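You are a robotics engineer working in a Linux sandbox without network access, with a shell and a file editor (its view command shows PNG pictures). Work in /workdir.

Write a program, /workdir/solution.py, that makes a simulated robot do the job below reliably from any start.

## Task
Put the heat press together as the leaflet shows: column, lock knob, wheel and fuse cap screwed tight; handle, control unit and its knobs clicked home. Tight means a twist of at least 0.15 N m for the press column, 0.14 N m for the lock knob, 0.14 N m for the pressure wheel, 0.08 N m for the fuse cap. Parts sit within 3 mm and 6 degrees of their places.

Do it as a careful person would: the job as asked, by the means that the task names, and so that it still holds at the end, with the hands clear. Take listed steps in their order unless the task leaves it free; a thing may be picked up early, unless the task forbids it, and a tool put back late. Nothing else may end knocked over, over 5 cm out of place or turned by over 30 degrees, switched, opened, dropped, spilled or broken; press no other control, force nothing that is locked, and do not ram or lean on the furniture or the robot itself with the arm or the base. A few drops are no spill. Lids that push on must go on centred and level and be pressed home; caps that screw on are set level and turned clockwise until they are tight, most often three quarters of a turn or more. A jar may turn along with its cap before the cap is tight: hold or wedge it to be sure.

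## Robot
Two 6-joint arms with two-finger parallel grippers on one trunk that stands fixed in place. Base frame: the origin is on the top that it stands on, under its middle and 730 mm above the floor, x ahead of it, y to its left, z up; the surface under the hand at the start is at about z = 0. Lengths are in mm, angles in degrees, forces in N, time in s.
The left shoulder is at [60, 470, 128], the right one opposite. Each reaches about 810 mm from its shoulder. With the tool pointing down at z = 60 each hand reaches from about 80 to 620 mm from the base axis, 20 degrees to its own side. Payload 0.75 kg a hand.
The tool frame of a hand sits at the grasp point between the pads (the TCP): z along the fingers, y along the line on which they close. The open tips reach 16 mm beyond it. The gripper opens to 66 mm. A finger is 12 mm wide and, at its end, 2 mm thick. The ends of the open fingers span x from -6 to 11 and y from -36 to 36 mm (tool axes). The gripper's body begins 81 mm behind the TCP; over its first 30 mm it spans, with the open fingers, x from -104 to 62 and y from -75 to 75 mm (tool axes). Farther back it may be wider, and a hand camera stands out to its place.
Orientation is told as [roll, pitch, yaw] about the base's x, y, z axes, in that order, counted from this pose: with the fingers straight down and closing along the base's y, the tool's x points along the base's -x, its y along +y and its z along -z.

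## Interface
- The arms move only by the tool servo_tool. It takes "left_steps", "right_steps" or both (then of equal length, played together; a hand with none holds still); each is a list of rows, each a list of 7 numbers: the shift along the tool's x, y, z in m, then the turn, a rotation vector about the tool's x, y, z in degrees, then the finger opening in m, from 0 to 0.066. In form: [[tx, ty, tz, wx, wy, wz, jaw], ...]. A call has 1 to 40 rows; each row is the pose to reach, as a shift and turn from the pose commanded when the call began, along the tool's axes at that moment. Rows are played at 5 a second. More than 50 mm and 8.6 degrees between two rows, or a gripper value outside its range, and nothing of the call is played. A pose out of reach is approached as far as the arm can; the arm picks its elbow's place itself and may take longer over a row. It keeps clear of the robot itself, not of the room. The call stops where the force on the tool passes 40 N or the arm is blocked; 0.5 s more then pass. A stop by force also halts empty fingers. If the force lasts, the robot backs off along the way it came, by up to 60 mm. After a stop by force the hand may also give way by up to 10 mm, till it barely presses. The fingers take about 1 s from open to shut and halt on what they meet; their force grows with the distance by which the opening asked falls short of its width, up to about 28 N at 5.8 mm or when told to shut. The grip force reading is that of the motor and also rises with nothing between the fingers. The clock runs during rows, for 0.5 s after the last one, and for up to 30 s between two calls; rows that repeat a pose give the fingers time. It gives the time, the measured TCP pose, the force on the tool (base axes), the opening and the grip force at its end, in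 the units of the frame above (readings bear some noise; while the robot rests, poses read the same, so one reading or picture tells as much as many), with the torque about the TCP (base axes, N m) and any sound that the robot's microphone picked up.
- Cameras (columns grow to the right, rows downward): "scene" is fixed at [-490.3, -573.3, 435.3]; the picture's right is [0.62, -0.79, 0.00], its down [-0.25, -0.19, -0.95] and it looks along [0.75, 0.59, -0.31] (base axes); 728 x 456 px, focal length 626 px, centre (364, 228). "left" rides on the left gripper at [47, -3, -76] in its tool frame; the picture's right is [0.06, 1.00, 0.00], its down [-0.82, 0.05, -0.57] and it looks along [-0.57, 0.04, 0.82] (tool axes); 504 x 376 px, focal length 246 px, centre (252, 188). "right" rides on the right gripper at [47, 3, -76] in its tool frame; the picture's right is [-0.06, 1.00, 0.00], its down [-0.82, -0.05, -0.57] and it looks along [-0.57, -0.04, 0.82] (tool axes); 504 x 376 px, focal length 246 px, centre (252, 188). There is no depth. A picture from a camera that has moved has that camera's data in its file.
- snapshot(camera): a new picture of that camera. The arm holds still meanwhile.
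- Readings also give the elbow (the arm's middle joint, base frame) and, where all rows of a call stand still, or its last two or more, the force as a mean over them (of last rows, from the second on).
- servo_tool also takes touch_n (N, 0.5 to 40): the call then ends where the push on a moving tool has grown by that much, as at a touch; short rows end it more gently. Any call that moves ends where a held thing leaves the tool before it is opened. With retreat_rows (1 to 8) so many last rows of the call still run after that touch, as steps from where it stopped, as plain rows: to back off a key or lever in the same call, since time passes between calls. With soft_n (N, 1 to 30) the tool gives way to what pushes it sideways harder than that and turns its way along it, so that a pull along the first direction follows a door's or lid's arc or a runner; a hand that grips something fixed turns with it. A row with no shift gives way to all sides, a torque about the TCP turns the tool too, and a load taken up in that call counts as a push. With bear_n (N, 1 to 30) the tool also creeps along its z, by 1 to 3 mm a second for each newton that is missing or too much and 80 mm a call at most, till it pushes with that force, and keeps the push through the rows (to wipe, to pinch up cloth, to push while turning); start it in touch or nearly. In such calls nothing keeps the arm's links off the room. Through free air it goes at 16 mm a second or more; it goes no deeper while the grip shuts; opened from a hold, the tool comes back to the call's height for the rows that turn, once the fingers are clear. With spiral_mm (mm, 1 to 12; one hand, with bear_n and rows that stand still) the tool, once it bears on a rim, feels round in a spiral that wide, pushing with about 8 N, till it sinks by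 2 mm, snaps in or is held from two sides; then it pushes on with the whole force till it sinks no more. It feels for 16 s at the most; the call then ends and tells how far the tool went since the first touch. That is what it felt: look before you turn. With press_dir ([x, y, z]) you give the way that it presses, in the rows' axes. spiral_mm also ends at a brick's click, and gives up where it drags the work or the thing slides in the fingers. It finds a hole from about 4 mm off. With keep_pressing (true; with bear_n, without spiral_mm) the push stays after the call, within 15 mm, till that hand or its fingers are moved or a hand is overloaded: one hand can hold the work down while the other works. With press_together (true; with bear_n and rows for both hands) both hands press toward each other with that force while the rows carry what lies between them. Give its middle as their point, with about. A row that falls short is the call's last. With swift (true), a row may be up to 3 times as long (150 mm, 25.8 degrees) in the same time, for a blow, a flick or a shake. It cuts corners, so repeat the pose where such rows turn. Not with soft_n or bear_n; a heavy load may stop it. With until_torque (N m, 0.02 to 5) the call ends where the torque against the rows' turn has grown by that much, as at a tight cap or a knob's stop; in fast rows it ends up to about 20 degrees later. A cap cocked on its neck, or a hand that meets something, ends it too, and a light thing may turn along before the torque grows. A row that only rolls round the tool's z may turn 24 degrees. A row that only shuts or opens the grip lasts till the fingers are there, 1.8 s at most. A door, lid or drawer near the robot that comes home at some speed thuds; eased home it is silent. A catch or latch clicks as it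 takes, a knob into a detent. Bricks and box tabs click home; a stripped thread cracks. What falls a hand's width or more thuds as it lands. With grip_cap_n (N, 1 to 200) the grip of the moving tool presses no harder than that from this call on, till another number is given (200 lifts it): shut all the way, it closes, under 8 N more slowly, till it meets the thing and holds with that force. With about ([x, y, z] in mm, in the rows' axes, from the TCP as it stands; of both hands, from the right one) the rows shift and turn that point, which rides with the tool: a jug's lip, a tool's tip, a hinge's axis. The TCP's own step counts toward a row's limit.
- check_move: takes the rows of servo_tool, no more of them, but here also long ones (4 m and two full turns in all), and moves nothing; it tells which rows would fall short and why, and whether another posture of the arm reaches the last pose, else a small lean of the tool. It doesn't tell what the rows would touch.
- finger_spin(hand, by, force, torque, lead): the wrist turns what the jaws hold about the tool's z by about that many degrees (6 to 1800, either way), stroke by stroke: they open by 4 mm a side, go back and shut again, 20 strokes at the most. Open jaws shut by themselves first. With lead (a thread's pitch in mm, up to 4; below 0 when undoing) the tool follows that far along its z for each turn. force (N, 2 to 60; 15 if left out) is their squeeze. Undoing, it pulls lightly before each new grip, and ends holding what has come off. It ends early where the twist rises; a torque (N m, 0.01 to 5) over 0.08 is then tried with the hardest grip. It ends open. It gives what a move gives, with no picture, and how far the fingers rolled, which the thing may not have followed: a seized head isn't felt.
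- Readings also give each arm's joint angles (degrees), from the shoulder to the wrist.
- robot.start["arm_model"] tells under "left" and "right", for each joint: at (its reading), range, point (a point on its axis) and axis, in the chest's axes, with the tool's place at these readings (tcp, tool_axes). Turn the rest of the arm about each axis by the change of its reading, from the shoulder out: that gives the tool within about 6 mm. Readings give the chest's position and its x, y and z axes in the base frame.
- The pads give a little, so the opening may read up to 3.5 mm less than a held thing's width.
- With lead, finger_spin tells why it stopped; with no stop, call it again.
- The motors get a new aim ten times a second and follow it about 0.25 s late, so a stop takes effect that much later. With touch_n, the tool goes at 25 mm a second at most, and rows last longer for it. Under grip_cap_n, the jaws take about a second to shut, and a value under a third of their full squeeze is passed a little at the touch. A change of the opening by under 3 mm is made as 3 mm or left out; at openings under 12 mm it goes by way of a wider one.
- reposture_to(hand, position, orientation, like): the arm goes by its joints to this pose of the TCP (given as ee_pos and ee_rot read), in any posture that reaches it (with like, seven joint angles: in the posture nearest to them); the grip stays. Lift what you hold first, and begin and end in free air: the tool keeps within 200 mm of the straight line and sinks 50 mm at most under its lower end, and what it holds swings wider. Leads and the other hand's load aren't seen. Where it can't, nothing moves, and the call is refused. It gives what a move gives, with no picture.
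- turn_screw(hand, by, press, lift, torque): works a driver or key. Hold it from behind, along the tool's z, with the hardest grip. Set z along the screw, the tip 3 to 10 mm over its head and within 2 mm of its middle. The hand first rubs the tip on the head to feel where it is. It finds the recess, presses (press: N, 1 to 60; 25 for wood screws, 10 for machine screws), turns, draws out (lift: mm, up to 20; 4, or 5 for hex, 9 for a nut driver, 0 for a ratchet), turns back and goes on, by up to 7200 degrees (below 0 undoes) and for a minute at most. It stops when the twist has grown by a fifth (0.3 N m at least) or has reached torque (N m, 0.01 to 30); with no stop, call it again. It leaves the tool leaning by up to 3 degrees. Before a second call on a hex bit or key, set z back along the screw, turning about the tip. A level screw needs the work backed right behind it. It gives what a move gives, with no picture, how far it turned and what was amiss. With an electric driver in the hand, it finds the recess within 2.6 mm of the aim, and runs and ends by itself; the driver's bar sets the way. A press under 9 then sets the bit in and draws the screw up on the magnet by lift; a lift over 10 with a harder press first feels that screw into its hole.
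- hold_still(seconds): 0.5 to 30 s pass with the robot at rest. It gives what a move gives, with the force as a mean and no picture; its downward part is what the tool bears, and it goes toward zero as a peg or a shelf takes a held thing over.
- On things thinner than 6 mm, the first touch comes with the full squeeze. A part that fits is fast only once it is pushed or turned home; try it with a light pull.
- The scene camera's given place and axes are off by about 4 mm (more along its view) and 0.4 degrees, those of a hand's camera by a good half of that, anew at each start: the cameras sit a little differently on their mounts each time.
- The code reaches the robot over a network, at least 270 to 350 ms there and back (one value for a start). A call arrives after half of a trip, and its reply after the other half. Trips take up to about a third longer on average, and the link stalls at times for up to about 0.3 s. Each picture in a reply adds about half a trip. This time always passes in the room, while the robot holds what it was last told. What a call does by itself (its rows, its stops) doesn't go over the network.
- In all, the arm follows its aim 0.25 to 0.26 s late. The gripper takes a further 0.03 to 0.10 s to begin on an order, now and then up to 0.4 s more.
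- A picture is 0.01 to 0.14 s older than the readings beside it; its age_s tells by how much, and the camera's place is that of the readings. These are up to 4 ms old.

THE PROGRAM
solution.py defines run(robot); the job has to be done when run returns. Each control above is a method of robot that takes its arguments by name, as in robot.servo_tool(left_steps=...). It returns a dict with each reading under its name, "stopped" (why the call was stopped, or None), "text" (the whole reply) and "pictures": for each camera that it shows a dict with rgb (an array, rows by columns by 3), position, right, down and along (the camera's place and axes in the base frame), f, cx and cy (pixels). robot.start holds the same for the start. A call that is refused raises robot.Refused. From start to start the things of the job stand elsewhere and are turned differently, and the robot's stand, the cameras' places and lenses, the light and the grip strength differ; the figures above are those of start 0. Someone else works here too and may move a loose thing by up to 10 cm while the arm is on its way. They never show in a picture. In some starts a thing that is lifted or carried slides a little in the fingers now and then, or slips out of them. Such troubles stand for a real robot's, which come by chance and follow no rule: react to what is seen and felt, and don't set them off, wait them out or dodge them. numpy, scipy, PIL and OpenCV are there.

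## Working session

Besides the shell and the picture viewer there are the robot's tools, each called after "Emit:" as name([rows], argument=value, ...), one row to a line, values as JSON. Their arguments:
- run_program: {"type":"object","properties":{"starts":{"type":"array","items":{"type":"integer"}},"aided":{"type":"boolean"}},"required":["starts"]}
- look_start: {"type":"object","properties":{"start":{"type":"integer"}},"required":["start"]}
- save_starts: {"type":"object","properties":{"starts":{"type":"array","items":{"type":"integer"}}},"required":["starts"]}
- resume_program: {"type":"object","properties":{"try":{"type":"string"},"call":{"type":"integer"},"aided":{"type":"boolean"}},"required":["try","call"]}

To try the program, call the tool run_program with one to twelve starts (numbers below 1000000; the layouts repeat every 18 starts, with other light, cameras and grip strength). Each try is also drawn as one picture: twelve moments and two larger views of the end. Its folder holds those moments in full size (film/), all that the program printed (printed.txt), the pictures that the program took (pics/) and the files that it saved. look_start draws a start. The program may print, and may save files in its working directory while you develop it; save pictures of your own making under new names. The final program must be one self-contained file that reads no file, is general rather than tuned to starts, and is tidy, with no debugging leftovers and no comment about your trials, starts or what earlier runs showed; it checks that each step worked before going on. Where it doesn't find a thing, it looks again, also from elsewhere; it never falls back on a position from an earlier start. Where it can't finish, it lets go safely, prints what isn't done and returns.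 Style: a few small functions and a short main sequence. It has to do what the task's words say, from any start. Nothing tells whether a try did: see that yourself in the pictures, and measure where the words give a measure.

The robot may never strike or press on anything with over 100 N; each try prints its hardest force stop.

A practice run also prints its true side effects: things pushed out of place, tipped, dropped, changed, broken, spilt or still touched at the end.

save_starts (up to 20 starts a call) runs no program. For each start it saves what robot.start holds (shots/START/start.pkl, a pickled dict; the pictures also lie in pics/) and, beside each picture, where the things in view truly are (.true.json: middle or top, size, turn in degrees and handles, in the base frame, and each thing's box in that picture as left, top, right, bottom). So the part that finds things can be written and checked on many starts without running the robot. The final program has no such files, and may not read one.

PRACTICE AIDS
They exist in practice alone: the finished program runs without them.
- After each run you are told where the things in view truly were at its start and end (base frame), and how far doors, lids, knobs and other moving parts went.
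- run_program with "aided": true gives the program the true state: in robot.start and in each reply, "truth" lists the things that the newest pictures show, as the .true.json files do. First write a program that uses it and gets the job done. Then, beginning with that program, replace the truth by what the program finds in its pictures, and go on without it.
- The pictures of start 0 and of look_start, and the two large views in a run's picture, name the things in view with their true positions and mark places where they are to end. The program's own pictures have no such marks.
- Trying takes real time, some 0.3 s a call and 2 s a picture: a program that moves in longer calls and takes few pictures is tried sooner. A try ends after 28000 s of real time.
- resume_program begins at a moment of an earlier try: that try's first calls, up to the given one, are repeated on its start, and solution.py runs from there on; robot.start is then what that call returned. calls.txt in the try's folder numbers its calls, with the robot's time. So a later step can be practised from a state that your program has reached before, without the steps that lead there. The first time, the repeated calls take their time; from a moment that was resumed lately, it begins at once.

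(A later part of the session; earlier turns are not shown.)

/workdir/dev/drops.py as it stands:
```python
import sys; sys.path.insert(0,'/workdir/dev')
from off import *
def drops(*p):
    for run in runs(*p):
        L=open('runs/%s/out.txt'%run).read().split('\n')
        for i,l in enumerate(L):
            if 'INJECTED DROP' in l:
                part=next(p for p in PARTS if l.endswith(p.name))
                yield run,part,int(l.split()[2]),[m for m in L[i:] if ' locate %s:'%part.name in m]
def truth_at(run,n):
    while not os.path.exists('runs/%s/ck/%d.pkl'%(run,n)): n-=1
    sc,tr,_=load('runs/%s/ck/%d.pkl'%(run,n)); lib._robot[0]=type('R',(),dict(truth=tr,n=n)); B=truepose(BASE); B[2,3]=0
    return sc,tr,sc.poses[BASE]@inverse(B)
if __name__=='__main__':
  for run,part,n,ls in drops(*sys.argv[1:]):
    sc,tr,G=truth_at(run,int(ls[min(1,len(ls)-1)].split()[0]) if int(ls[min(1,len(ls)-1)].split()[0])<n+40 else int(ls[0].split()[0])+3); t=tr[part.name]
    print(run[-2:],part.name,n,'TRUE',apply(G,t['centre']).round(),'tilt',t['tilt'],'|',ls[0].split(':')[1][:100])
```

```bash
cd /workdir; cat src/h_work.py src/i_find.py src/j_main.py
```

```text
# ---------------------------------------------------------------- taking and leaving parts

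def sight_load(scene, hand, view):
    """Measures how the held part sits in the fingers, where it may have slid down or swung. Gives the fit."""
    part, others, grasp = hand.load, scene.placed(), pose(-PAD_POINT) @ hand.grasp
    lever = np.array([to_twist(inverse(grasp) @ from_twist(step) @ grasp) for step in np.eye(6)]).T

    def attempt(play=.2, drop=0., swung=0.):
        guess = shift(z=-drop) @ view.tool @ pose(PAD_POINT) @ turn(y=swung) @ grasp
        doubt = lever @ spread((play, .5, .75 * play, .7, 4 if swung else 1.5, .5)) @ lever.T
        return fit(view, part.shape, guess, doubt + spread((0, 0, drop / 10, 0, 0, 0), guess), others)

    def merit(moved):       # a picture shows height poorly, so a change of it needs strong evidence
        change = abs((moved.pose - view.tool @ hand.grasp)[2, 3])
        return moved.good * (moved.quality - .1 - min(.04 * change, .3))

    if not hand.grips(part, hand.grasp):
        raise Trouble(f"the {part.name} is not between the fingers")
    if part is PAD:     # the grip squashes its outline
        return Fit(view.tool @ hand.grasp, None)
    result, moved = attempt(), [attempt(1.2), attempt(drop=2.5), attempt(drop=5)]
    if part.size.max() > 60 and result.quality < .75:
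        moved += [attempt(drop=drop) for drop in np.arange(10, part.top[2] - part.hold + 8, 5)]
        moved += [attempt(swung=angle) for angle in (-9, 9)]
    if merit(best := max(moved, key=merit)) > max(result.quality, 0):
        P("   SLID", result.quality, best.quality)  #D
        result = best
    seen(scene, view, part, view.tool @ hand.grasp, result, "load")  #D
    if result.good:
        hand.grasp = inverse(view.tool) @ result.pose
    return result


def take_hold(scene, part, plan):
    """Closes the fingers on a part, after a last look at where it is. Gives its pose in the tool."""
    hand, to_tool = plan.hand, inverse(scene.poses[part]) @ plan.source @ inverse(plan.grasp)
    hand.jaw = part.opening(plan.grasp)
    travel(scene, hand, shift(z=headroom(part, plan.source)) @ scene.poses[part] @ to_tool)
    if not scene.sight(hand.look(), part).good and part.matches(scene.poses[part], scene.tried[part]) < 2:
        raise Trouble(f"the {part.name} is not where it was")
    tool = scene.poses[part] @ to_tool
    hand.hover(shift(z=headroom(part, plan.source) - 14) @ tool, 0, PAD_POINT, 1.2)
    if hand.line(shift(z=3) @ tool, pace=3) or (hand.tool - tool)[2, 3] > 8:
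        hand.shunned.append(hand.q)
        raise Trouble(f"the fingers do not get down round the {part.name}")
    hand.settle(apply(tool, PAD_POINT), PAD_POINT, .8)
    hand.dip((hand.tool - tool)[2, 3])
    scene.sight(hand.look(), part)
    P("   at grasp", to_twist(inverse(scene.poses[part] @ to_tool) @ hand.tool))  #D
    hand.set_jaw(0, grip_cap_n=part.squeeze)
    P("   width", hand.width)  #D
    if not hand.grips(part, plan.grasp):
        raise Trouble(f"the fingers missed the {part.name}")
    miss = to_twist(inverse(hand.tool @ pose(PAD_POINT)) @ scene.poses[part] @ to_tool @ pose(PAD_POINT))
    centred = from_twist(miss * (1, 0, 1, 0, 1, 0))     # the fingers square the part between them
    return pose(PAD_POINT) @ centred @ pose(-PAD_POINT) @ plan.grasp


def pick(scene, part, plan):
    hand = plan.hand
    hand.grasp, hand.load = take_hold(scene, part, plan), part
    if part in scene.in_stand:
        scene.fixtures.append((part.stand, scene.poses[part]))
        scene.in_stand.remove(part)
    hand.source = hand.tool @ hand.grasp
    del scene.poses[part]
    hand.line(shift(z=30) @ hand.tool, pace=8)
    result = sight_load(scene, hand, hand.look())
    if result.count > 40 and result.quality < .25:
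        raise Trouble(f"the {part.name} hangs askew in the fingers")


def lower(scene, hand, goal, start, end, seek=False):
    """Lowers the load from a height above a pose to another, and tells at which height it stuck."""
    part = hand.load
    reach = .3 * part.size[0] * part.long
    ends, mouth = [(-reach, 0, 0), (reach, 0, 0)], ARM_HOLE * (part is ARM)

    def height():
        if part.long:       # a long part swings in the fingers if one of its ends catches
            sight_load(scene, hand, hand.look())
        return (apply(hand.tool @ hand.grasp, [*ends, mouth]) - apply(goal, [*ends, mouth]))[:, 2].max()

    hand.hover(shift(z=start) @ goal @ inverse(hand.grasp), 6, apply(hand.grasp, mouth), .7 if seek else .35)
    slack = 2.2 if part is ARM else 3
    wanted = max(start - 2 * slack, end)
    hand.dip((apply(hand.tool @ hand.grasp, mouth) - apply(goal, mouth))[2] - (start + 1 if seek else wanted))
    if seek:
        hand.seek()
    reached = height()
    P("   dipped to %.1f/%.1f" % (reached, wanted), apply(hand.tool @ hand.grasp, mouth) - apply(goal, mouth))  #D
    while reached < wanted + slack and wanted > end and not hand.clicked:
        wanted, slack = max(min(wanted, reached + 3) - 8, end), 5
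        hand.line(shift(z=wanted) @ goal @ inverse(hand.grasp), pace=3)
        reached = height()
    return reached


def feel_in(scene, hand, from_seat, level, end):
    """Lowers the load past a level at which it may catch, feeling round the sighted place."""
    part, bottom = hand.load, max(end, 0)
    deep_enough = bottom + np.clip(.4 * (level - bottom), 1.6, 8)
    for attempt in range(6):
        view = hand.look()
        sight_load(scene, hand, view)
        for guide in part.bearers[::-1]:
            scene.sight(view, guide)
        aside = pose(rotation(90 * attempt * UP)[0] * 2 * (attempt > 1))
        level = min(lower(scene, hand, aside @ scene.seat(part) @ from_seat, level, end, attempt > 0), level + 2)
        P("   peck", attempt, "stuck at %.1f" % level, (hand.tool @ hand.grasp - scene.seat(part))[:3, 3], hand.force)  #D
        if level < deep_enough or hand.clicked:
            return
        hand.dip(-6)
    raise Trouble(f"the {part.name} does not go into its place")


def gauge(scene, hand, goal, level):
    """Stands the load beside its hole for a moment, to feel how far it reaches below the fingers."""
    felt = lower(scene, hand, shift(*10 * hand.tool[:2, 1]) @ goal, level, -4)
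    P("   gauged", felt - level)  #D
    hand.grasp = inverse(hand.tool) @ shift(z=level - felt) @ hand.tool @ hand.grasp
    hand.dip(-6)


def insert(scene, hand, goal):
    """Puts the load on its carrier."""
    part, level = hand.load, hand.load.entry - hand.load.rest
    from_seat = inverse(scene.seat(part)) @ goal
    for angle in (60, -60) if part in (PLATEN, UNIT) else ():       # held square, these hide the base
        askance = shift(z=level + 50) @ goal @ turn(z=angle) @ inverse(hand.grasp)
        if stance_cost(hand, Relief(scene), askance, hand_points(hand.width), 0) < GRAZING:
            travel(scene, hand, askance)
            scene.sight(hand.look(), BASE)
    travel(scene, hand, shift(z=level + 18) @ scene.seat(part) @ from_seat @ inverse(hand.grasp))
    if part is COLUMN:      # it sinks so little into its hole
        gauge(scene, hand, goal, level)
    if part is ARM:
        feel_in(scene, hand, from_seat, level, COLUMN_SHOULDER + 6)
    feel_in(scene, hand, from_seat, COLUMN_SHOULDER if part is ARM else level, -4)


def set_down(scene, hand, goal):
    """Lowers the load onto a level place, or back into its stand."""
    depth = sum(block.upper[0, 2] for block in hand.load.stand) * (goal is hand.source)
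    travel(scene, hand, shift(z=depth + 25) @ goal @ inverse(hand.grasp))
    sight_load(scene, hand, hand.look())
    if lower(scene, hand, goal, depth, -4) > 6 and depth:
        lower(scene, hand, goal, depth, -4, seek=True)


def let_go(scene, hand, part):
    """Opens the fingers and takes them up clear of the part."""
    if hand.load:
        scene.put(part, hand.tool @ hand.grasp, (1, 1, 1.5, 1, 1, .1 if part.turns > 4 else 1))
    hand.load = None
    hand.set_jaw(hand.width + 11)
    hand.line(shift(z=headroom(part, scene.poses[part])) @ hand.tool, pace=15)


# ---------------------------------------------------------------- fastening

def press_home(scene, part):
    """Presses on top of a part with the closed fingertips till it clicks or goes no deeper."""
    hand, tool = plan_press(scene, part)
    P("   press", hand.side, "lean %.0f" % angle_between(tool[:3, 2], -UP))  #D
    hand.jaw, hand.clicks, from_seat = 3 * (part is FUSE), 0, inverse(scene.seat(part)) @ tool
    travel(scene, hand, shift(z=part.rest + 25) @ tool)
    scene.sight(hand.look(), part.carrier)
    tool = scene.seat(part) @ from_seat
    for most in (32, 10) if part is FUSE else (32,):     # a light second touch shows that the tips didn't slip off
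        hand.hover(shift(z=part.rest + 5) @ tool, 0, FINGERTIP, .6)
        hand.push(FINGERTIP, apply(tool, FINGERTIP) - (1 if part is FUSE else 4) * UP, most)
    P("   home", hand.clicked, (hand.tool - tool)[2, 3])  #D
    home = hand.clicked or (hand.tool - tool)[2, 3] < 2.5
    hand.line(shift(z=25) @ hand.tool)
    if not home:
        hand.shunned.append(hand.q)
        raise Trouble(f"the {part.name} does not go home")
    scene.poses[part][2, 3] = scene.seat(part)[2, 3]
    scene.fast.add(part)


def resistance(twists):
    """The last twists that were read, less the wrist's own friction."""
    return np.array(twists[-4:]) - np.clip(np.median(twists), .03, .08)


def screw_tight(scene, part):
    """Turns a part clockwise, stroke by stroke, till the fingers slip on it."""
    hand, grasp, headings = plan_strokes(scene, part)
    P("   strokes", hand.side, angle_between(grasp[:3, 2], -UP).round(), len(headings) * 7)  #D

    def tool(angle):
        return pose(scene.poses[part][:3, 3]) @ turn(z=angle) @ inverse(grasp)

    def turn_to(angles, bear):
        hand.follow([hand.posture(tool(angle)) for angle in angles], rest=1, bear=bear)

    hand.jaw, hand.clicks, twists = part.opening(grasp), 0, [0.]
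    travel(scene, hand, shift(z=headroom(part, scene.poses[part])) @ tool(headings[0]))
    hand.hover(tool(headings[0]), 8, PAD_POINT, .8)
    for _ in range(int((part.rest / part.pitch + 3) * 360 / np.ptp(headings)) + 1):
        hand.settle(apply(tool(headings[0]), PAD_POINT), PAD_POINT, .6)
        if abs(above := (hand.tool - tool(headings[0]))[2, 3]) > 1:
            hand.dip(above)
        hand.set_jaw(0, grip_cap_n=part.squeeze)
        if not hand.grips(part, grasp):
            raise Trouble(f"the fingers missed the {part.name}")
        ahead = headings[1:]
        while ahead:
            count = 1 if resistance(twists)[-2:].max() > .09 else 6
            angles, ahead = ahead[:count], ahead[count:]
            scene.poses[part][2, 3] -= np.clip(scene.miss(part)[2], 0, part.pitch * 7 * len(angles) / 360)
            turn_to(angles, 7 if part.carrier.pressed else 3)
            twists.append(-hand.torque @ hand.tool[:3, 2])
            twisting(hand, not ahead)  #D
            if (resistance(twists) > .09).sum() > 2 and resistance(twists).max() > part.twist + .02:
                twisting(hand, True)  #D
                scene.fast.add(part)
                let_go(scene, hand, part)
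                if hand.clicks < 0:
                    press_home(scene, part.carrier)
                return
        hand.set_jaw(part.opening(grasp))
        turn_to(headings[-2::-1], 0)
    raise Trouble(f"the {part.name} does not get tight")


def square_head(scene):
    """Swings the arm and the head back over the platen, by the wheel, as often as they are off."""
    for _ in range(4):
        inspect(scene, HEAD, ARM, WHEEL, BASE)
        miss = scene.miss(HEAD)
        P("   head miss", miss)  #D
        if norm(miss[:2]) < 1.5 and abs(miss[5]) < 2.5:
            return
        plan = best_of(sum(stances(scene, Relief(scene, but=WHEEL), WHEEL, scene.poses[WHEEL]), []))
        hand, seat = plan.hand, scene.seat(HEAD)
        if plan.cost > BLOCKED:
            break
        take_hold(scene, WHEEL, plan)
        tool = seat @ turn(z=-miss[5]) @ shift(*-miss[:2]) @ inverse(seat) @ hand.tool
        hand.line(tool, pace=1.5)
        hand.settle(apply(tool, PAD_POINT), PAD_POINT, .5)
        let_go(scene, hand, WHEEL)
        scene.disturb()
    raise Trouble("the heater head does not come square over the platen")


# ---------------------------------------------------------------- finding the parts

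CHART_SIZE = (320, 596)
CHART_TO_TABLE = np.array([[2., 0, -40], [0, 2, -572], [0, 0, 1]])
CHART_CELLS = np.dstack([*np.indices(CHART_SIZE[::-1])[::-1], np.ones(CHART_SIZE[::-1])])
TELLING_COLOURS = ["teal", "black", "red", "blue", "orange", "gold", "wood"]
SEARCH_ORDER = [*TRAYS, ARM, PAD, HEAD, WHEEL, COLUMN, ROD, FUSE, TUBE, UNIT, PLATEN, TIME_KNOB, HEAT_KNOB,
                SPRING, LOCK, GRIP, CAP]       # what is found is no longer mistaken for a later one
# The deviations of a part that rests level, of one that may rest on an edge, and of one seen propped up.
LEVEL, ASKEW, PROPPED = (3, 3, .4, .2, .2, 4), (3, 3, 3, 7, 7, 4), (2, 2, 2, 2, 2, 2)
FLOORS = [part.shape[0] for part in (BASE, *TRAYS)]


def colour_share(tints, colour):
    """From 0 to 1, how much rather each tint is this colour than another."""
    light, red, blue = cv2.split(tints)
    if colour == "mirror":      # it has no colour, but a slender thing stands out from the ground
        grey = (200 * light - 240).clip(0, 255).astype(np.uint8)
        return np.tanh(cv2.absdiff(grey, cv2.medianBlur(grey, 31)) / np.float32(10)) ** 2
    if colour not in TELLING_COLOURS:
        return 0 * light
    likeness = [np.exp(-30 * np.sqrt((light - a) ** 2 + (red - b) ** 2 + (blue - c) ** 2))
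                for a, b, c in tint([COLOURS[name] for name in (*TELLING_COLOURS, "pale")])]
    return likeness[TELLING_COLOURS.index(colour)] / sum(likeness)


def unexplained(scene, view):
    """The pixels that show neither the fingers nor a thing that is known, unless it is a bare floor."""
    covered, to_camera = view.hidden.copy(), inverse(view.camera)
    for shape, frame in scene.placed():
        for solid in shape:
            corners = apply(to_camera @ frame, np.linspace(solid.edges[:, :3], solid.edges[:, 3:6], 9).reshape(-1, 3))
            if len(corners := corners[corners[:, 2] > 20]):
                outline = cv2.convexHull(view.pixels(corners).round().astype(np.int32))
                cv2.polylines(covered, [outline], True, 1, 5)
                if solid not in FLOORS:
                    cv2.fillConvexPoly(covered, outline, 1)
    return 1 - covered


def chart(scene, views, height, colour):
    """What the views agree on in the level plane at a height: a colour, and the run of edges."""
    total, weights = 0, .3
    for view in views:
        lens = np.vstack([np.c_[view.focal * np.eye(2), view.centre], UP])
        plane = lens @ (inverse(view.camera) @ shift(z=height))[:3, [0, 1, 3]] @ CHART_TO_TABLE
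        image, usable = (cv2.warpPerspective(each, np.linalg.inv(plane), CHART_SIZE)
< truncated lines 297-323 >
...layers = chart(scene, views, z[y > y.max() - .01].max() + 2, "metal" if shape is PLATEN.shape else main.colour)
    corners = apply(attitude, np.vstack([solid.corners for solid in shape if solid.colour == main.colour]))
    radius = norm(corners[:, :2], axis=1).max()
    yaws = np.arange(0, 180, np.clip(220 // radius, 2, 15)) if radius > 1.1 * corners[:, 1].max() else [0]
    scores = np.array([sum(cv2.filter2D(layer, -1, stencil) for layer, stencil in
                           zip(layers, stencils(apply(turn(z=yaw), corners)[:, :2]))) for yaw in yaws])
    best = scores.max(0) * free
    peaks = (best == cv2.dilate(best, np.ones((15, 15)))) & (best > max(.25, .6 * best.max()))
    for row, column in sorted(zip(*np.nonzero(peaks)), key=lambda cell: -best[cell])[:6]:
        x, y, _ = CHART_TO_TABLE @ (column, row, 1)
        yield best[row, column], shift(x, y) @ turn(z=yaws[scores[:, row, column].argmax()])


def guesses(scene, part, views):
    """Poses at which the views suggest a part, each with its score and its deviations."""
    relief, shape = Relief(scene), part.stand if part in scene.in_stand else part.shape
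    free = (relief.under(CHART_CELLS.reshape(-1, 3) @ CHART_TO_TABLE.T) < 26).reshape(CHART_SIZE[::-1])
    loose = part in LEAFLET_ORDER and part not in scene.in_stand
    for attitude in attitudes(part)[:3 if loose else 1]:
        lying = attitude[2, 2] < .5
        for score, place in likely_places(scene, views, shape, attitude, free):
            under, *around = (relief.under(apply(place, k * apply(attitude, part.corners))) for k in (.6, 1.1, 1.3, 1.5))
            floor = np.median([*under[under < 15], 5]) * (part in LEAFLET_ORDER)
            askew = part.turns > 4 and loose and np.ptp(around) > 3 and not (lying and shape[0].colour == "mirror")
            sigmas = ASKEW if askew else LEVEL
            ends = part.turns == 1 or (lying and not part.reversible)
            for yaw in range(0, 360, 90 if part is BASE else 180 if ends else 360):
                yield score * (.7 if lying else 1), shift(z=floor) @ place @ turn(z=yaw) @ attitude, sigmas
    for stand in (frame for fixture, frame in scene.fixtures if fixture is part.stand):
        yield .45, stand, (.3, .3, .5, 1, 1, 1)
        yield .35, shift(z=part.stand[0].upper[0, 2]) @ stand, (6, 6, .5, 1, 1, 1)


def best_views(views, part, frame):
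    """The views that show some of a part, the most telling first."""
    def worth(view):
        corners = apply(inverse(view.camera) @ frame, part.corners)
        return view.shows(view.pixels(corners)).mean() ** 2 / corners[:, 2].mean()

    return [view for view in sorted(views, key=worth, reverse=True) if worth(view) > 2e-4]


def propped_guesses(scene, part, views, options):
    """The best guesses over again, fitted at any height and tilt, for a part that rests on other things."""
    for (score, frame, _), height in product(sorted(options, key=lambda option: -option[0])[:6], (7, 20)):
        scene.put(part, shift(z=height) @ frame, (5, 5, 5, 9, 9, 5))
        for view in best_views(views, part, frame)[:2]:
            if (result := scene.sight(view, part, learn=False)).good:
                yield score, result.pose, PROPPED


def locate(scene, part, views, least=.45):
    """Finds a part in the views, wherever and however it rests. Tells whether it is there."""
    def rated(score, frame, sigmas):
        scene.put(part, frame, sigmas)
        fits = [scene.sight(view, part, learn=False) for view in best_views(views, part, frame)[:3]]
        count = sum(each.count for each in fits) + 20
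        quality = sum(each.quality * each.count for each in fits) / count - (sigmas is PROPPED) * 2.7 / np.sqrt(count)
        judged(part, score, frame, quality)  #D
        trust = 1.6 ** (part.matches(frame, before) - part.matches(frame, scene.tried[part]))
        return quality * score * trust * (quality > least), quality, frame, sigmas

    before = [scene.poses.pop(part)] if part in scene.poses else []
    if not views:
        return False
    options = [(.35, frame, ASKEW if frame[2, 3] > 30 else (2, 2, .5, .5, .5, 2)) for frame in before]
    options += guesses(scene, part, views)
    best = max(starmap(rated, options), key=itemgetter(0), default=(0, 0))
    if best[1] < .7 and part in LEAFLET_ORDER:
        best = max([best, *starmap(rated, propped_guesses(scene, part, views, options))], key=itemgetter(0))
    scene.poses.pop(part, None)
    judged(part)  #D
    if best[0]:
        if best[3] is PROPPED: P("   PROPPED", pstr(best[2]))  #D
        scene.put(part, *best[2:])
        for view in best_views(views, part, best[2])[:3]:
            scene.sight(view, part)
    return best[0] > 0


def locate_anew(scene, parts, views):
    for part in parts:
        scene.poses.pop(part, None)
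    for part in parts:
        locate(scene, part, views)


def look_from(scene, hand, tool):
    hand.jaw = 66
    travel(scene, hand, tool)
    return hand.look()


def survey(scene, swivel=0):
    """Views of the whole work area from high above, and higher still where the press is in the way."""
    relief, points, views = Relief(scene), hand_points(66), []
    for hand, waist, (shoulder, elbow, wrist) in product(scene.hands, (15, 45, 75), ((-11, 95, 116), (22, 62, 112))):
        q = np.array([waist, shoulder, elbow, 0, wrist, swivel])
        q = min(q, raised(hand, q, 60), key=lambda q: relief.cost(arm_points(hand, q, points) - 15 * UP) > 5)
        views.append(look_from(scene, hand, hand.frames(q)[-1]))
    return views


def close_views(scene, part, axis=None):
    """Views of a part from nearby, roughly along an axis if one is given, each taken when it is asked for."""
    for hand, tool in viewpoints(scene, apply(scene.poses[part], part.top / 2), 125 + .6 * norm(part.size)):
        if axis is None or abs(axis @ tool[:3, :3] @ SIGHT_LINE) > .5:
            yield look_from(scene, hand, tool)


def inspect(scene, part, *others):
    """Sights a part from two sides, and the others along with it. Tells whether it is there."""
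    sightings = 0
    for view in islice(close_views(scene, part), 4):
        for other in others[::-1]:
            scene.sight(view, other)
        sightings += scene.sight(view, part).good
        if sightings == 2:
            break
    return sightings > 0


def calibration_views(scene, hand, target):
    """Views of a target with the wrist in very different postures."""
    views = []
    for lean, roll, spin in ((15, 0, 0), (10, 15, -70), (15, -10, -140), (30, -20, 0), (5, -15, 70), (15, 15, 140)):
        for more in range(0, 50, 5):
            tool = facing(hand, target, 270, lean + more, spin, roll)
            if comfortable(hand.posture(tool)) and tool[2, 3] > 160 and tool[0, 3] < 410:
                views.append(look_from(scene, hand, tool))
                break
    return views


def calibrate(scene, views):
    """Learns the arms' errors and the base's pose from views of it, in two passes."""
    prior = scene.covariance.copy()
    for view in views[::4]:
        scene.sight_fingers(view)
    if not locate(scene, BASE, views):
        return False
    for share in (.3, 1):
        scene.covariance = prior * share
        scene.put(BASE, scene.poses[BASE], (3, 3, .3, .1, .1, 1))
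        for view in views[::4]:
            scene.sight_fingers(view)
        found = [view.hand for view in best_views(views, BASE, scene.poses[BASE]) if scene.sight(view, BASE).good]
    return all(found.count(hand) > 2 for hand in scene.hands)


def find_all(scene):
    """Surveys the table, tunes the arms on the base and finds the trays and the loose parts."""
    for swivel in (0, 60, -60):
        views = survey(scene, swivel)
        scene.poses.pop(BASE, None)
        for _, frame, _ in islice(guesses(scene, BASE, views), 1):
            views += [view for hand in scene.hands[::-1] for view in calibration_views(scene, hand, frame[:3, 3])]
        if calibrate(scene, views):
            break
    else:
        raise Trouble("the base is not to be seen")
    scene.fixtures.append((LEAFLET, shift(y=scene.poses[BASE][1, 3])))
    surveyed(views)  #D
    locate_anew(scene, SEARCH_ORDER, views[:12])
    scene.fixtures += [(TRAY_GUARD, scene.poses[tray]) for tray in TRAYS if tray in scene.poses]


def bore_evidence(scene, view, part, frame):
    """Above 0 if the view shows a dark hole in the underside of a part at this pose, below 0 if it shows none."""
    frame = inverse(view.camera) @ fit(view, part.shape, frame, spread(LEVEL, frame), scene.placed(but=part)).pose
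    rings = view.pixels(np.array([apply(frame, bore(diameter).upper) for diameter in (3, 6, 9, 12, 14, 16.5)]))
    light = channel_sum(sample(view.image, rings))
    visible = angle_between(frame[:3, 2], frame[:3, 3]) < 65 and view.shows(rings[0]).all()
    return (.55 - np.percentile(light[:-1], 6) / (np.median(light[-1]) + 1)) * visible


def tell_ends(scene, part, known, views):
    """Sees by its bore which way round a part rests, since its outline hardly tells."""
    if part is not GRIP and known[:3, 2] @ scene.poses[part][:3, 2] < -.5:
        scene.put(part, scene.poses[part] @ part.upended, LEVEL)
    for view in chain(views, islice(close_views(scene, part, scene.poses[part][:3, 2]), 3)):
        frame = scene.poses[part]
        evidence = bore_evidence(scene, view, part, frame) - bore_evidence(scene, view, part, frame @ part.upended)
        P("   bore evidence %.2f" % evidence)  #D
        if evidence < -.1:
            P("   UPENDED", evidence)  #D
            scene.put(part, frame @ part.upended, LEVEL)
            scene.sight(view, part)
        if abs(evidence) > .1:
            return


def leads(scene, part):
    """Poses at which to look for a part: the one last known, then those that new surveys suggest."""
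    alike = [each for each in SEARCH_ORDER if each not in scene.fitted and each.shape[0].colour == part.shape[0].colour]
    if part in scene.poses and part.matches(scene.poses[part], scene.tried[part]) < 2:
        yield scene.poses[part]
    for swivel in (0, 70, -70):
        locate_anew(scene, alike, views := survey(scene, swivel))
        for _ in range(3):
            if part in scene.poses or locate(scene, part, views, least=.25):
                yield scene.poses[part]


def find(scene, part):
    """Makes sure from nearby where a part is."""
    for lead in leads(scene, part):
        if locate(scene, part, views := list(islice(close_views(scene, part), 2))):
            if part in KNOBS or part is GRIP and abs(scene.poses[part][2, 2]) > .5:
                tell_ends(scene, part, lead, views)
            scene.tried[part].append(scene.poses[part])
            return
        scene.tried[part] += [lead] * 2
    raise Trouble(f"the {part.name} is not to be seen")


# ---------------------------------------------------------------- the job

ATTEMPTS = 6


def bring(scene, part):
    """Takes a part to its seat, changing hands or grip on the way if need be."""
    for _ in range(4):
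        find(scene, part)
        plan, final = plan_move(scene, part)
        hand = plan.hand
        P("#####", part.name, hand.side, "cost %.0f lean %.0f" % (plan.cost, angle_between(plan.grasp[:3, 2], -UP)), final or plan.goal[:3, 3])  #D
        pick(scene, part, plan)
        hand.clicks, scene.tried[part] = 0, []
        (insert if final else set_down)(scene, hand, plan.goal)
        if final and part.pressed:      # the fuse only as far as the fingers can follow it
            height, force = (10, 19) if part is FUSE else (-4, 32)
            hand.push(apply(hand.grasp, part.hold * UP), apply(scene.seat(part), (part.hold + height) * UP), force)
        let_go(scene, hand, part)
        if final:
            scene.fitted.append(part)
            scene.fast |= {part} if part.pressed and hand.clicked else set()
            return
    raise Trouble(f"no grip brings the {part.name} to its place")


def check_seated(scene, part, height):
    """Looks whether a part is in its place, or no more than so high above it."""
    scene.disturb()
    scene.loosen(part, spread((.1, .1, 1.5, .1, .1, .1)))
    there, miss = inspect(scene, part, *part.bearers), scene.miss(part)
    P("   seated?", there, miss, tstr(_robot[0], part.name), tmiss(part))  #D
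    if not there or norm(miss[:2]) > 3.5 or miss[2] > height + 3 or norm(miss[3:]) > 6:
        if part not in scene.fast:
            scene.fitted.remove(part)
        raise Trouble(f"the {part.name} does not sit in its place")
    middle, along = apply(scene.poses[part], part.top / 2), scene.poses[part][:3, 0]
    middle[2] -= miss[2] if part in scene.fast else min(miss[2], 0)
    scene.put(part, pose(middle - part.top / 2) @ turn(z=heading(along)), (.6, .6, .5, .4, .4, .5))


def install(scene, part):
    """Puts a part in its place and makes it fast there."""
    if part not in scene.fitted:
        bring(scene, part)
    if part is FUSE:        # in its holder it can be felt, but not seen
        return press_home(scene, part)
    if (part.pressed or part.twist) and part not in scene.fast:
        check_seated(scene, part, part.rest)
        (press_home if part.pressed else screw_tight)(scene, part)
    check_seated(scene, part, 0)


def back_off(scene):
    """Puts down what is held, and takes the hands up and away."""
    for hand in scene.hands:
        if hand.load and not hand.grips(hand.load, hand.grasp):     # it will be looked for below the hand
            scene.put(hand.load, shift(*(hand.tool @ hand.grasp - hand.source)[:2, 3]) @ hand.source, ASKEW)
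            hand.load = None
        if not hand.load and norm((hand.tool - PARKED[hand.side])[:3, 3]) < 50:
            continue
        if not hand.load:
            hand.set_jaw(hand.width + 10)
        if within_range(hand.posture(shift(z=40) @ hand.tool)):
            hand.line(shift(z=40) @ hand.tool)
        if part := hand.load:
            set_down(scene, hand, hand.source)
            let_go(scene, hand, part)
        park(scene, hand)


def persist(scene, step, *arguments):
    """Tries a step till it works, or till it has failed too often."""
    for hand in scene.hands:
        hand.shunned = []
    for attempt in range(ATTEMPTS):
        try:
            if attempt:
                back_off(scene)
            return step(scene, *arguments)
        except Trouble as trouble:
            P("!!!!! TROUBLE", _robot[0].n, trouble)  #D
            if attempt == ATTEMPTS - 1:
                raise


def run(robot):
    scene, to_do = Scene(robot), list(LEAFLET_ORDER)
    try:
        persist(scene, find_all)
        for part in LEAFLET_ORDER:
            persist(scene, install, part)
            to_do.remove(part)
            if part in (LOCK, CAP):
                persist(scene, square_head)
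    except Trouble as trouble:
        print(f"Gave up: {trouble}. Not fitted: {', '.join(part.name for part in to_do) or 'nothing'}.")
    with suppress(Trouble):
        persist(scene, back_off)
```

```bash
cd /workdir; cat dev/tr.sh; dev/tr.sh 048 2>&1 | cut -c1-200 | head -150
```

```text
#!/bin/bash
# compact list of troubles per try
for d in runs/$1*; do echo -n "== ${d##*start}: "; grep -E '!!!!!|ALL DONE' $d/out.txt | grep -A99 '' | awk '/INJECTED/{print; getline; next} {print}' | sed 's/!!!!! //; s/TROUBLE //; s/row.*INJECTED //; s/the //g; s/ to its place//; s/ its place//; s/neither hand can take/NOPLAN/; s/is not where it was/NOTTHERE/; s/press //; s/handle //; s/coil //; s/silicone //' | tr '\n' '|'; echo; done
== 1263: 296 lower platen is not between fingers|363 left hand was stopped on its way|450 NOPLAN pad|555 pad is not to be seen|641 NOPLAN pad|731 NOPLAN pad|779 NOPLAN pad|GAVE UP pad|788 control unit
== 1284: 336 DROP spring|379 spring NOTTHERE|432 spring hangs askew in fingers|532 spring hangs askew in fingers|624 spring hangs askew in fingers|683 spring hangs askew in fingers|GAVE UP spring|756 
== 1303: 344 DROP pad|485 DROP arm|518 NOPLAN arm|1053 right hand was stopped on its way|1159 rod does not sit in|1304 rod does not sit in|1353 NOPLAN rod|1396 NOPLAN rod|1439 NOPLAN rod|GAVE UP rod|1
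== 1323: 576 DROP lock knob|683 lock knob does not sit in|813 lock knob does not sit in|854 lock knob NOTTHERE|914 lock knob does not sit in|975 lock knob NOTTHERE|GAVE UP lock knob|1036 DROP fuse|106
== 1344: 364 DROP spring|714 DROP pressure wheel|762 pressure wheel hangs askew in fingers|822 pressure wheel hangs askew in fingers|902 pressure wheel hangs askew in fingers|1380 DROP grip|1698 DROP 
== 1363: 389 DROP arm|545 NOPLAN arm|720 NOPLAN arm|902 NOPLAN arm|1104 NOPLAN arm|1295 NOPLAN arm|GAVE UP arm|1493 control unit does not go into|1602 control unit does not go into|1720 control unit d
== 1383: 326 DROP pad|329 pad is not between fingers|338 pad NOTTHERE|1016 grip NOTTHERE|1081 DROP grip|1305 DROP time knob|ALL DONE|
== 1403: 195 DROP spacer tube|303 pad NOTTHERE|392 DROP spring|1114 DROP rod|1136 NOPLAN rod|1183 NOPLAN rod|1230 NOPLAN rod|1279 NOPLAN rod|1329 NOPLAN rod|GAVE UP rod|1800 left hand was stopped on i
== 1405: 378 DROP arm|458 DROP pressure wheel|875 DROP grip|1138 DROP time knob|1203 DROP heat knob|1330 DROP fuse cap|1466 fuse cap does not go into|1467 left hand has no free way|1468 left hand has 
== 1424: 549 DROP lock knob|608 NOPLAN lock knob|665 NOPLAN lock knob|761 NOPLAN lock knob|819 NOPLAN lock knob|876 NOPLAN lock knob|GAVE UP lock knob|979 DROP fuse|1004 fuse NOTTHERE|1057 NOPLAN fuse
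```

```bash
cd /workdir; cat dev/e19.py; python3 dev/drops.py 048 | head -60; sed -n 292,325p <(cat src/h_work.py src/i_find.py)
```

```text
# dev experiment: opens the fingers once early in the carry of chosen parts, to practise the recovery
_start=int(_os.getcwd().split('start')[-1]); _rng=np.random.default_rng(_start); _i=_start//18
_drop=set([(COLUMN,SPRING,GRIP),(SPRING,LOCK,ROD),(PAD,ARM,GRIP),(COLUMN,LOCK,ROD),(SPRING,WHEEL,GRIP),(ARM,LOCK,ROD),(COLUMN,PAD,GRIP),(TUBE,SPRING,ROD),(ARM,WHEEL,GRIP),(COLUMN,LOCK,GRIP)][_i%10]+[(TIME_KNOB,HEAT_KNOB,CAP),(FUSE,CAP)][_i%2])
_play,_steps=Hand.play,Hand.steps
def _opening(self,rows,jaw):
    d=_steps(self,rows,jaw)
    for r in d[self.side+'_steps'][-2:]: r[6]=.066
    return d
def _dropping(self,commands,**o):
    if self.load in _drop and len(commands)>11:
        _drop.remove(self.load); k=min(_rng.integers(4,15),len(commands)-4); Hand.steps=_opening
        try: _play(self,commands[:k+2])
        finally: Hand.steps=_steps
        self.set_jaw(66); self.set_jaw(0); P('!!!!! TROUBLE',_robot[0].n,'row',k,'z %.0f'%(self.tool@self.grasp)[2,3],'INJECTED DROP',self.load.name)
        return 'the held thing left the tool'
    return _play(self,commands,**o)
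Hand.play=_dropping
63 time knob 1007 TRUE [ 411. -102.   13.] tilt 0 |  0.50 s0.93 q0.53 (414 -100) U0 | 0.17 s0.93 q0.19 (410 -101) U0 | 0.16 s0.93 q0.17 (409 -101) U0
    total, weights = 0, .3
    for view in views:
        lens = np.vstack([np.c_[view.focal * np.eye(2), view.centre], UP])
        plane = lens @ (inverse(view.camera) @ shift(z=height))[:3, [0, 1, 3]] @ CHART_TO_TABLE
        image, usable = (cv2.warpPerspective(each, np.linalg.inv(plane), CHART_SIZE)
                         for each in (view.image, unexplained(scene, view)))
        depth, tints = (CHART_CELLS @ plane[2]).astype(np.float32), tint(image)
        weight = cv2.erode(usable, np.ones((3, 3))) * (depth > 0) / (1 + np.square(depth / 450) ** 2)
        dx, dy = (cv2.Sobel(tints, -1, *order) / 4 for order in ((1, 0), (0, 1)))
        xx, xy, yy = channel_sum(dx * dx), channel_sum(dx * dy), channel_sum(dy * dy)
        runs = [xx - yy, 2 * xy] / (xx + yy + 6e-4)
        total, weights = total + weight * [colour_share(tints, colour), *runs], weights + weight
    return total / weights


def stencils(outline):
    """The patterns that a thing with this outline leaves in the three layers of a chart."""
    half = int(norm(outline, axis=1).max() / 2) + 5
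    inside = np.zeros((8 * half + 4,) * 2, np.float32)
    cv2.fillConvexPoly(inside, cv2.convexHull((2 * outline + 4 * half + 1.5).round().astype(np.int32)), 1)
    inside = cv2.resize(inside, None, fx=.25, fy=.25, interpolation=cv2.INTER_AREA)
    around = cv2.dilate(inside, cv2.getStructuringElement(cv2.MORPH_ELLIPSE, (7, 7))) - inside
    dy, dx = np.gradient(cv2.GaussianBlur(inside, (0, 0), .8))
    runs = np.array([dx * dx - dy * dy, 2 * dx * dy]) / (dx * dx + dy * dy).sum()
    return inside / inside.sum() - around / around.sum(), *runs


def likely_places(scene, views, shape, attitude, free):
    """Where and how turned a shape in some attitude matches the chart best, with the scores."""
    main = max(shape, key=lambda solid: np.ptp(solid.corners, axis=0).prod())
    _, y, z = apply(attitude, main.corners).T
    layers = chart(scene, views, z[y > y.max() - .01].max() + 2, "metal" if shape is PLATEN.shape else main.colour)
    corners = apply(attitude, np.vstack([solid.corners for solid in shape if solid.colour == main.colour]))
    radius = norm(corners[:, :2], axis=1).max()Traceback (most recent call last):
  File "/workdir/dev/drops.py", line 16, in <module>
    sc,tr,G=truth_at(run,int(ls[min(1,len(ls)-1)].split()[0]) if int(ls[min(1,len(ls)-1)].split()[0])<n+40 else int(ls[0].split()[0])+3); t=tr[part.name]
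                                                                     ~~^^^^^^^^^^^^^^^^^^
IndexError: list index out of range
```

```bash
cd /workdir; for d in runs/048*; do echo "== $d"; grep -E 'bore evidence|UPENDED|#####|INJECTED' $d/out.txt | awk '/bore evidence/{e=e" "$3; next} /UPENDED/{e=e"U"; next} /INJECTED/{sub(/.*DROP /,""); dropped[$0]=1; next} /#####/{ if(e!=""){n=$2" "$3; sub(/ (left|right)$/,"",n); printf "%s%s:%s | ", n, (dropped[n]||dropped["handle "$3]?"*":""), e}; e=""} END{print ""}'; done; grep -h -A3 'Gave up\|no free way' runs/048_start1405/out.txt | tail -30
```

```text
== runs/048_start1263
time knob: 0.25 | time knob*: 0.00 0.37 | heat knob: 0.37 | fuse cap: 0.30 | 
== runs/048_start1284

== runs/048_start1303
pressure wheel: 0.41 | lock knob: 0.22 | time knob: 0.40 | 
== runs/048_start1323
pressure wheel: 0.29 | lock knob: 0.32 | lock knob*: 0.00 -0.54U | lock knob*: 0.03 0.14 | lock knob*: 0.03 0.17 | lock knob*: -0.10 0.06 0.14 | lock knob*: -0.03 0.08 0.02 -0.05 0.22 | lock knob*: 0.07 -0.44U | 
== runs/048_start1344
pressure wheel: 0.42 | pressure wheel*: 0.00 -0.00 -0.10U | pressure wheel*: 0.09 0.07 0.18 | pressure wheel*: -0.28U | pressure wheel*: -0.23U | pressure wheel*: 0.40 | lock knob: 0.38 | time knob: 0.25 | time knob*: 0.00 0.00 0.40 | heat knob: 0.33 | heat knob*: -0.50U | heat knob*: 0.00 0.00 0.23 | heat knob*: 0.00 0.00 0.34 | fuse cap: 0.28 | fuse cap*: 0.34 | 
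== runs/048_start1363

== runs/048_start1383
pressure wheel: 0.36 | lock knob: 0.01 0.34 | time knob: 0.36 | time knob*: 0.00 0.44 | heat knob: 0.33 | fuse cap: 0.42 | 
== runs/048_start1403
pressure wheel: 0.27 | lock knob: 0.35 | time knob: 0.32 | heat knob: 0.28 | fuse cap: 0.01 0.34 | fuse cap*: 0.00 0.42 | fuse cap*: -0.01 0.27 | 
== runs/048_start1405
pressure wheel: 0.39 | pressure wheel*: 0.41 | lock knob: 0.37 | time knob: 0.30 | time knob*: 0.33 | heat knob: 0.34 | heat knob*: 0.00 0.00 -0.36U | fuse cap: 0.23 | fuse cap*: 0.00 0.00 0.08 -0.07 -0.28U | 
== runs/048_start1424
pressure wheel: 0.40 | lock knob: -0.04 0.34 | control unit: -0.53U -0.54U -0.53U -0.54U -0.54U | 
   travel risk 2917.5207433180008 2917.5207433180008
!!!!! TROUBLE 1469 the left hand has no free way
Traceback (most recent call last):
  File "solution.py", line 1959, in guarded
    try: f(*a); return True
--
    raise Trouble(f"the {hand.side} hand has no free way")
<run_path>.Trouble: the left hand has no free way

!!!!! GAVE UP fuse cap
   travel risk 2917.5207433180008 2917.5207433180008
!!!!! TROUBLE 1469 the left hand has no free way
   travel risk 2917.5207433180008 2917.5207433180008
!!!!! TROUBLE 1469 the left hand has no free way
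   travel risk 2917.5207433180008 2917.5207433180008
!!!!! TROUBLE 1469 the left hand has no free way
   travel risk 2917.5207433180008 2917.5207433180008
!!!!! TROUBLE 1469 the left hand has no free way
   travel risk 2917.5207433180008 2917.5207433180008
!!!!! TROUBLE 1469 the left hand has no free way
   travel risk 2917.5207433180008 2917.5207433180008
!!!!! TROUBLE 1469 the left hand has no free way
Traceback (most recent call last):
  File "solution.py", line 1959, in guarded
    try: f(*a); return True
--
    raise Trouble(f"the {hand.side} hand has no free way")
<run_path>.Trouble: the left hand has no free way

RSS 301
```

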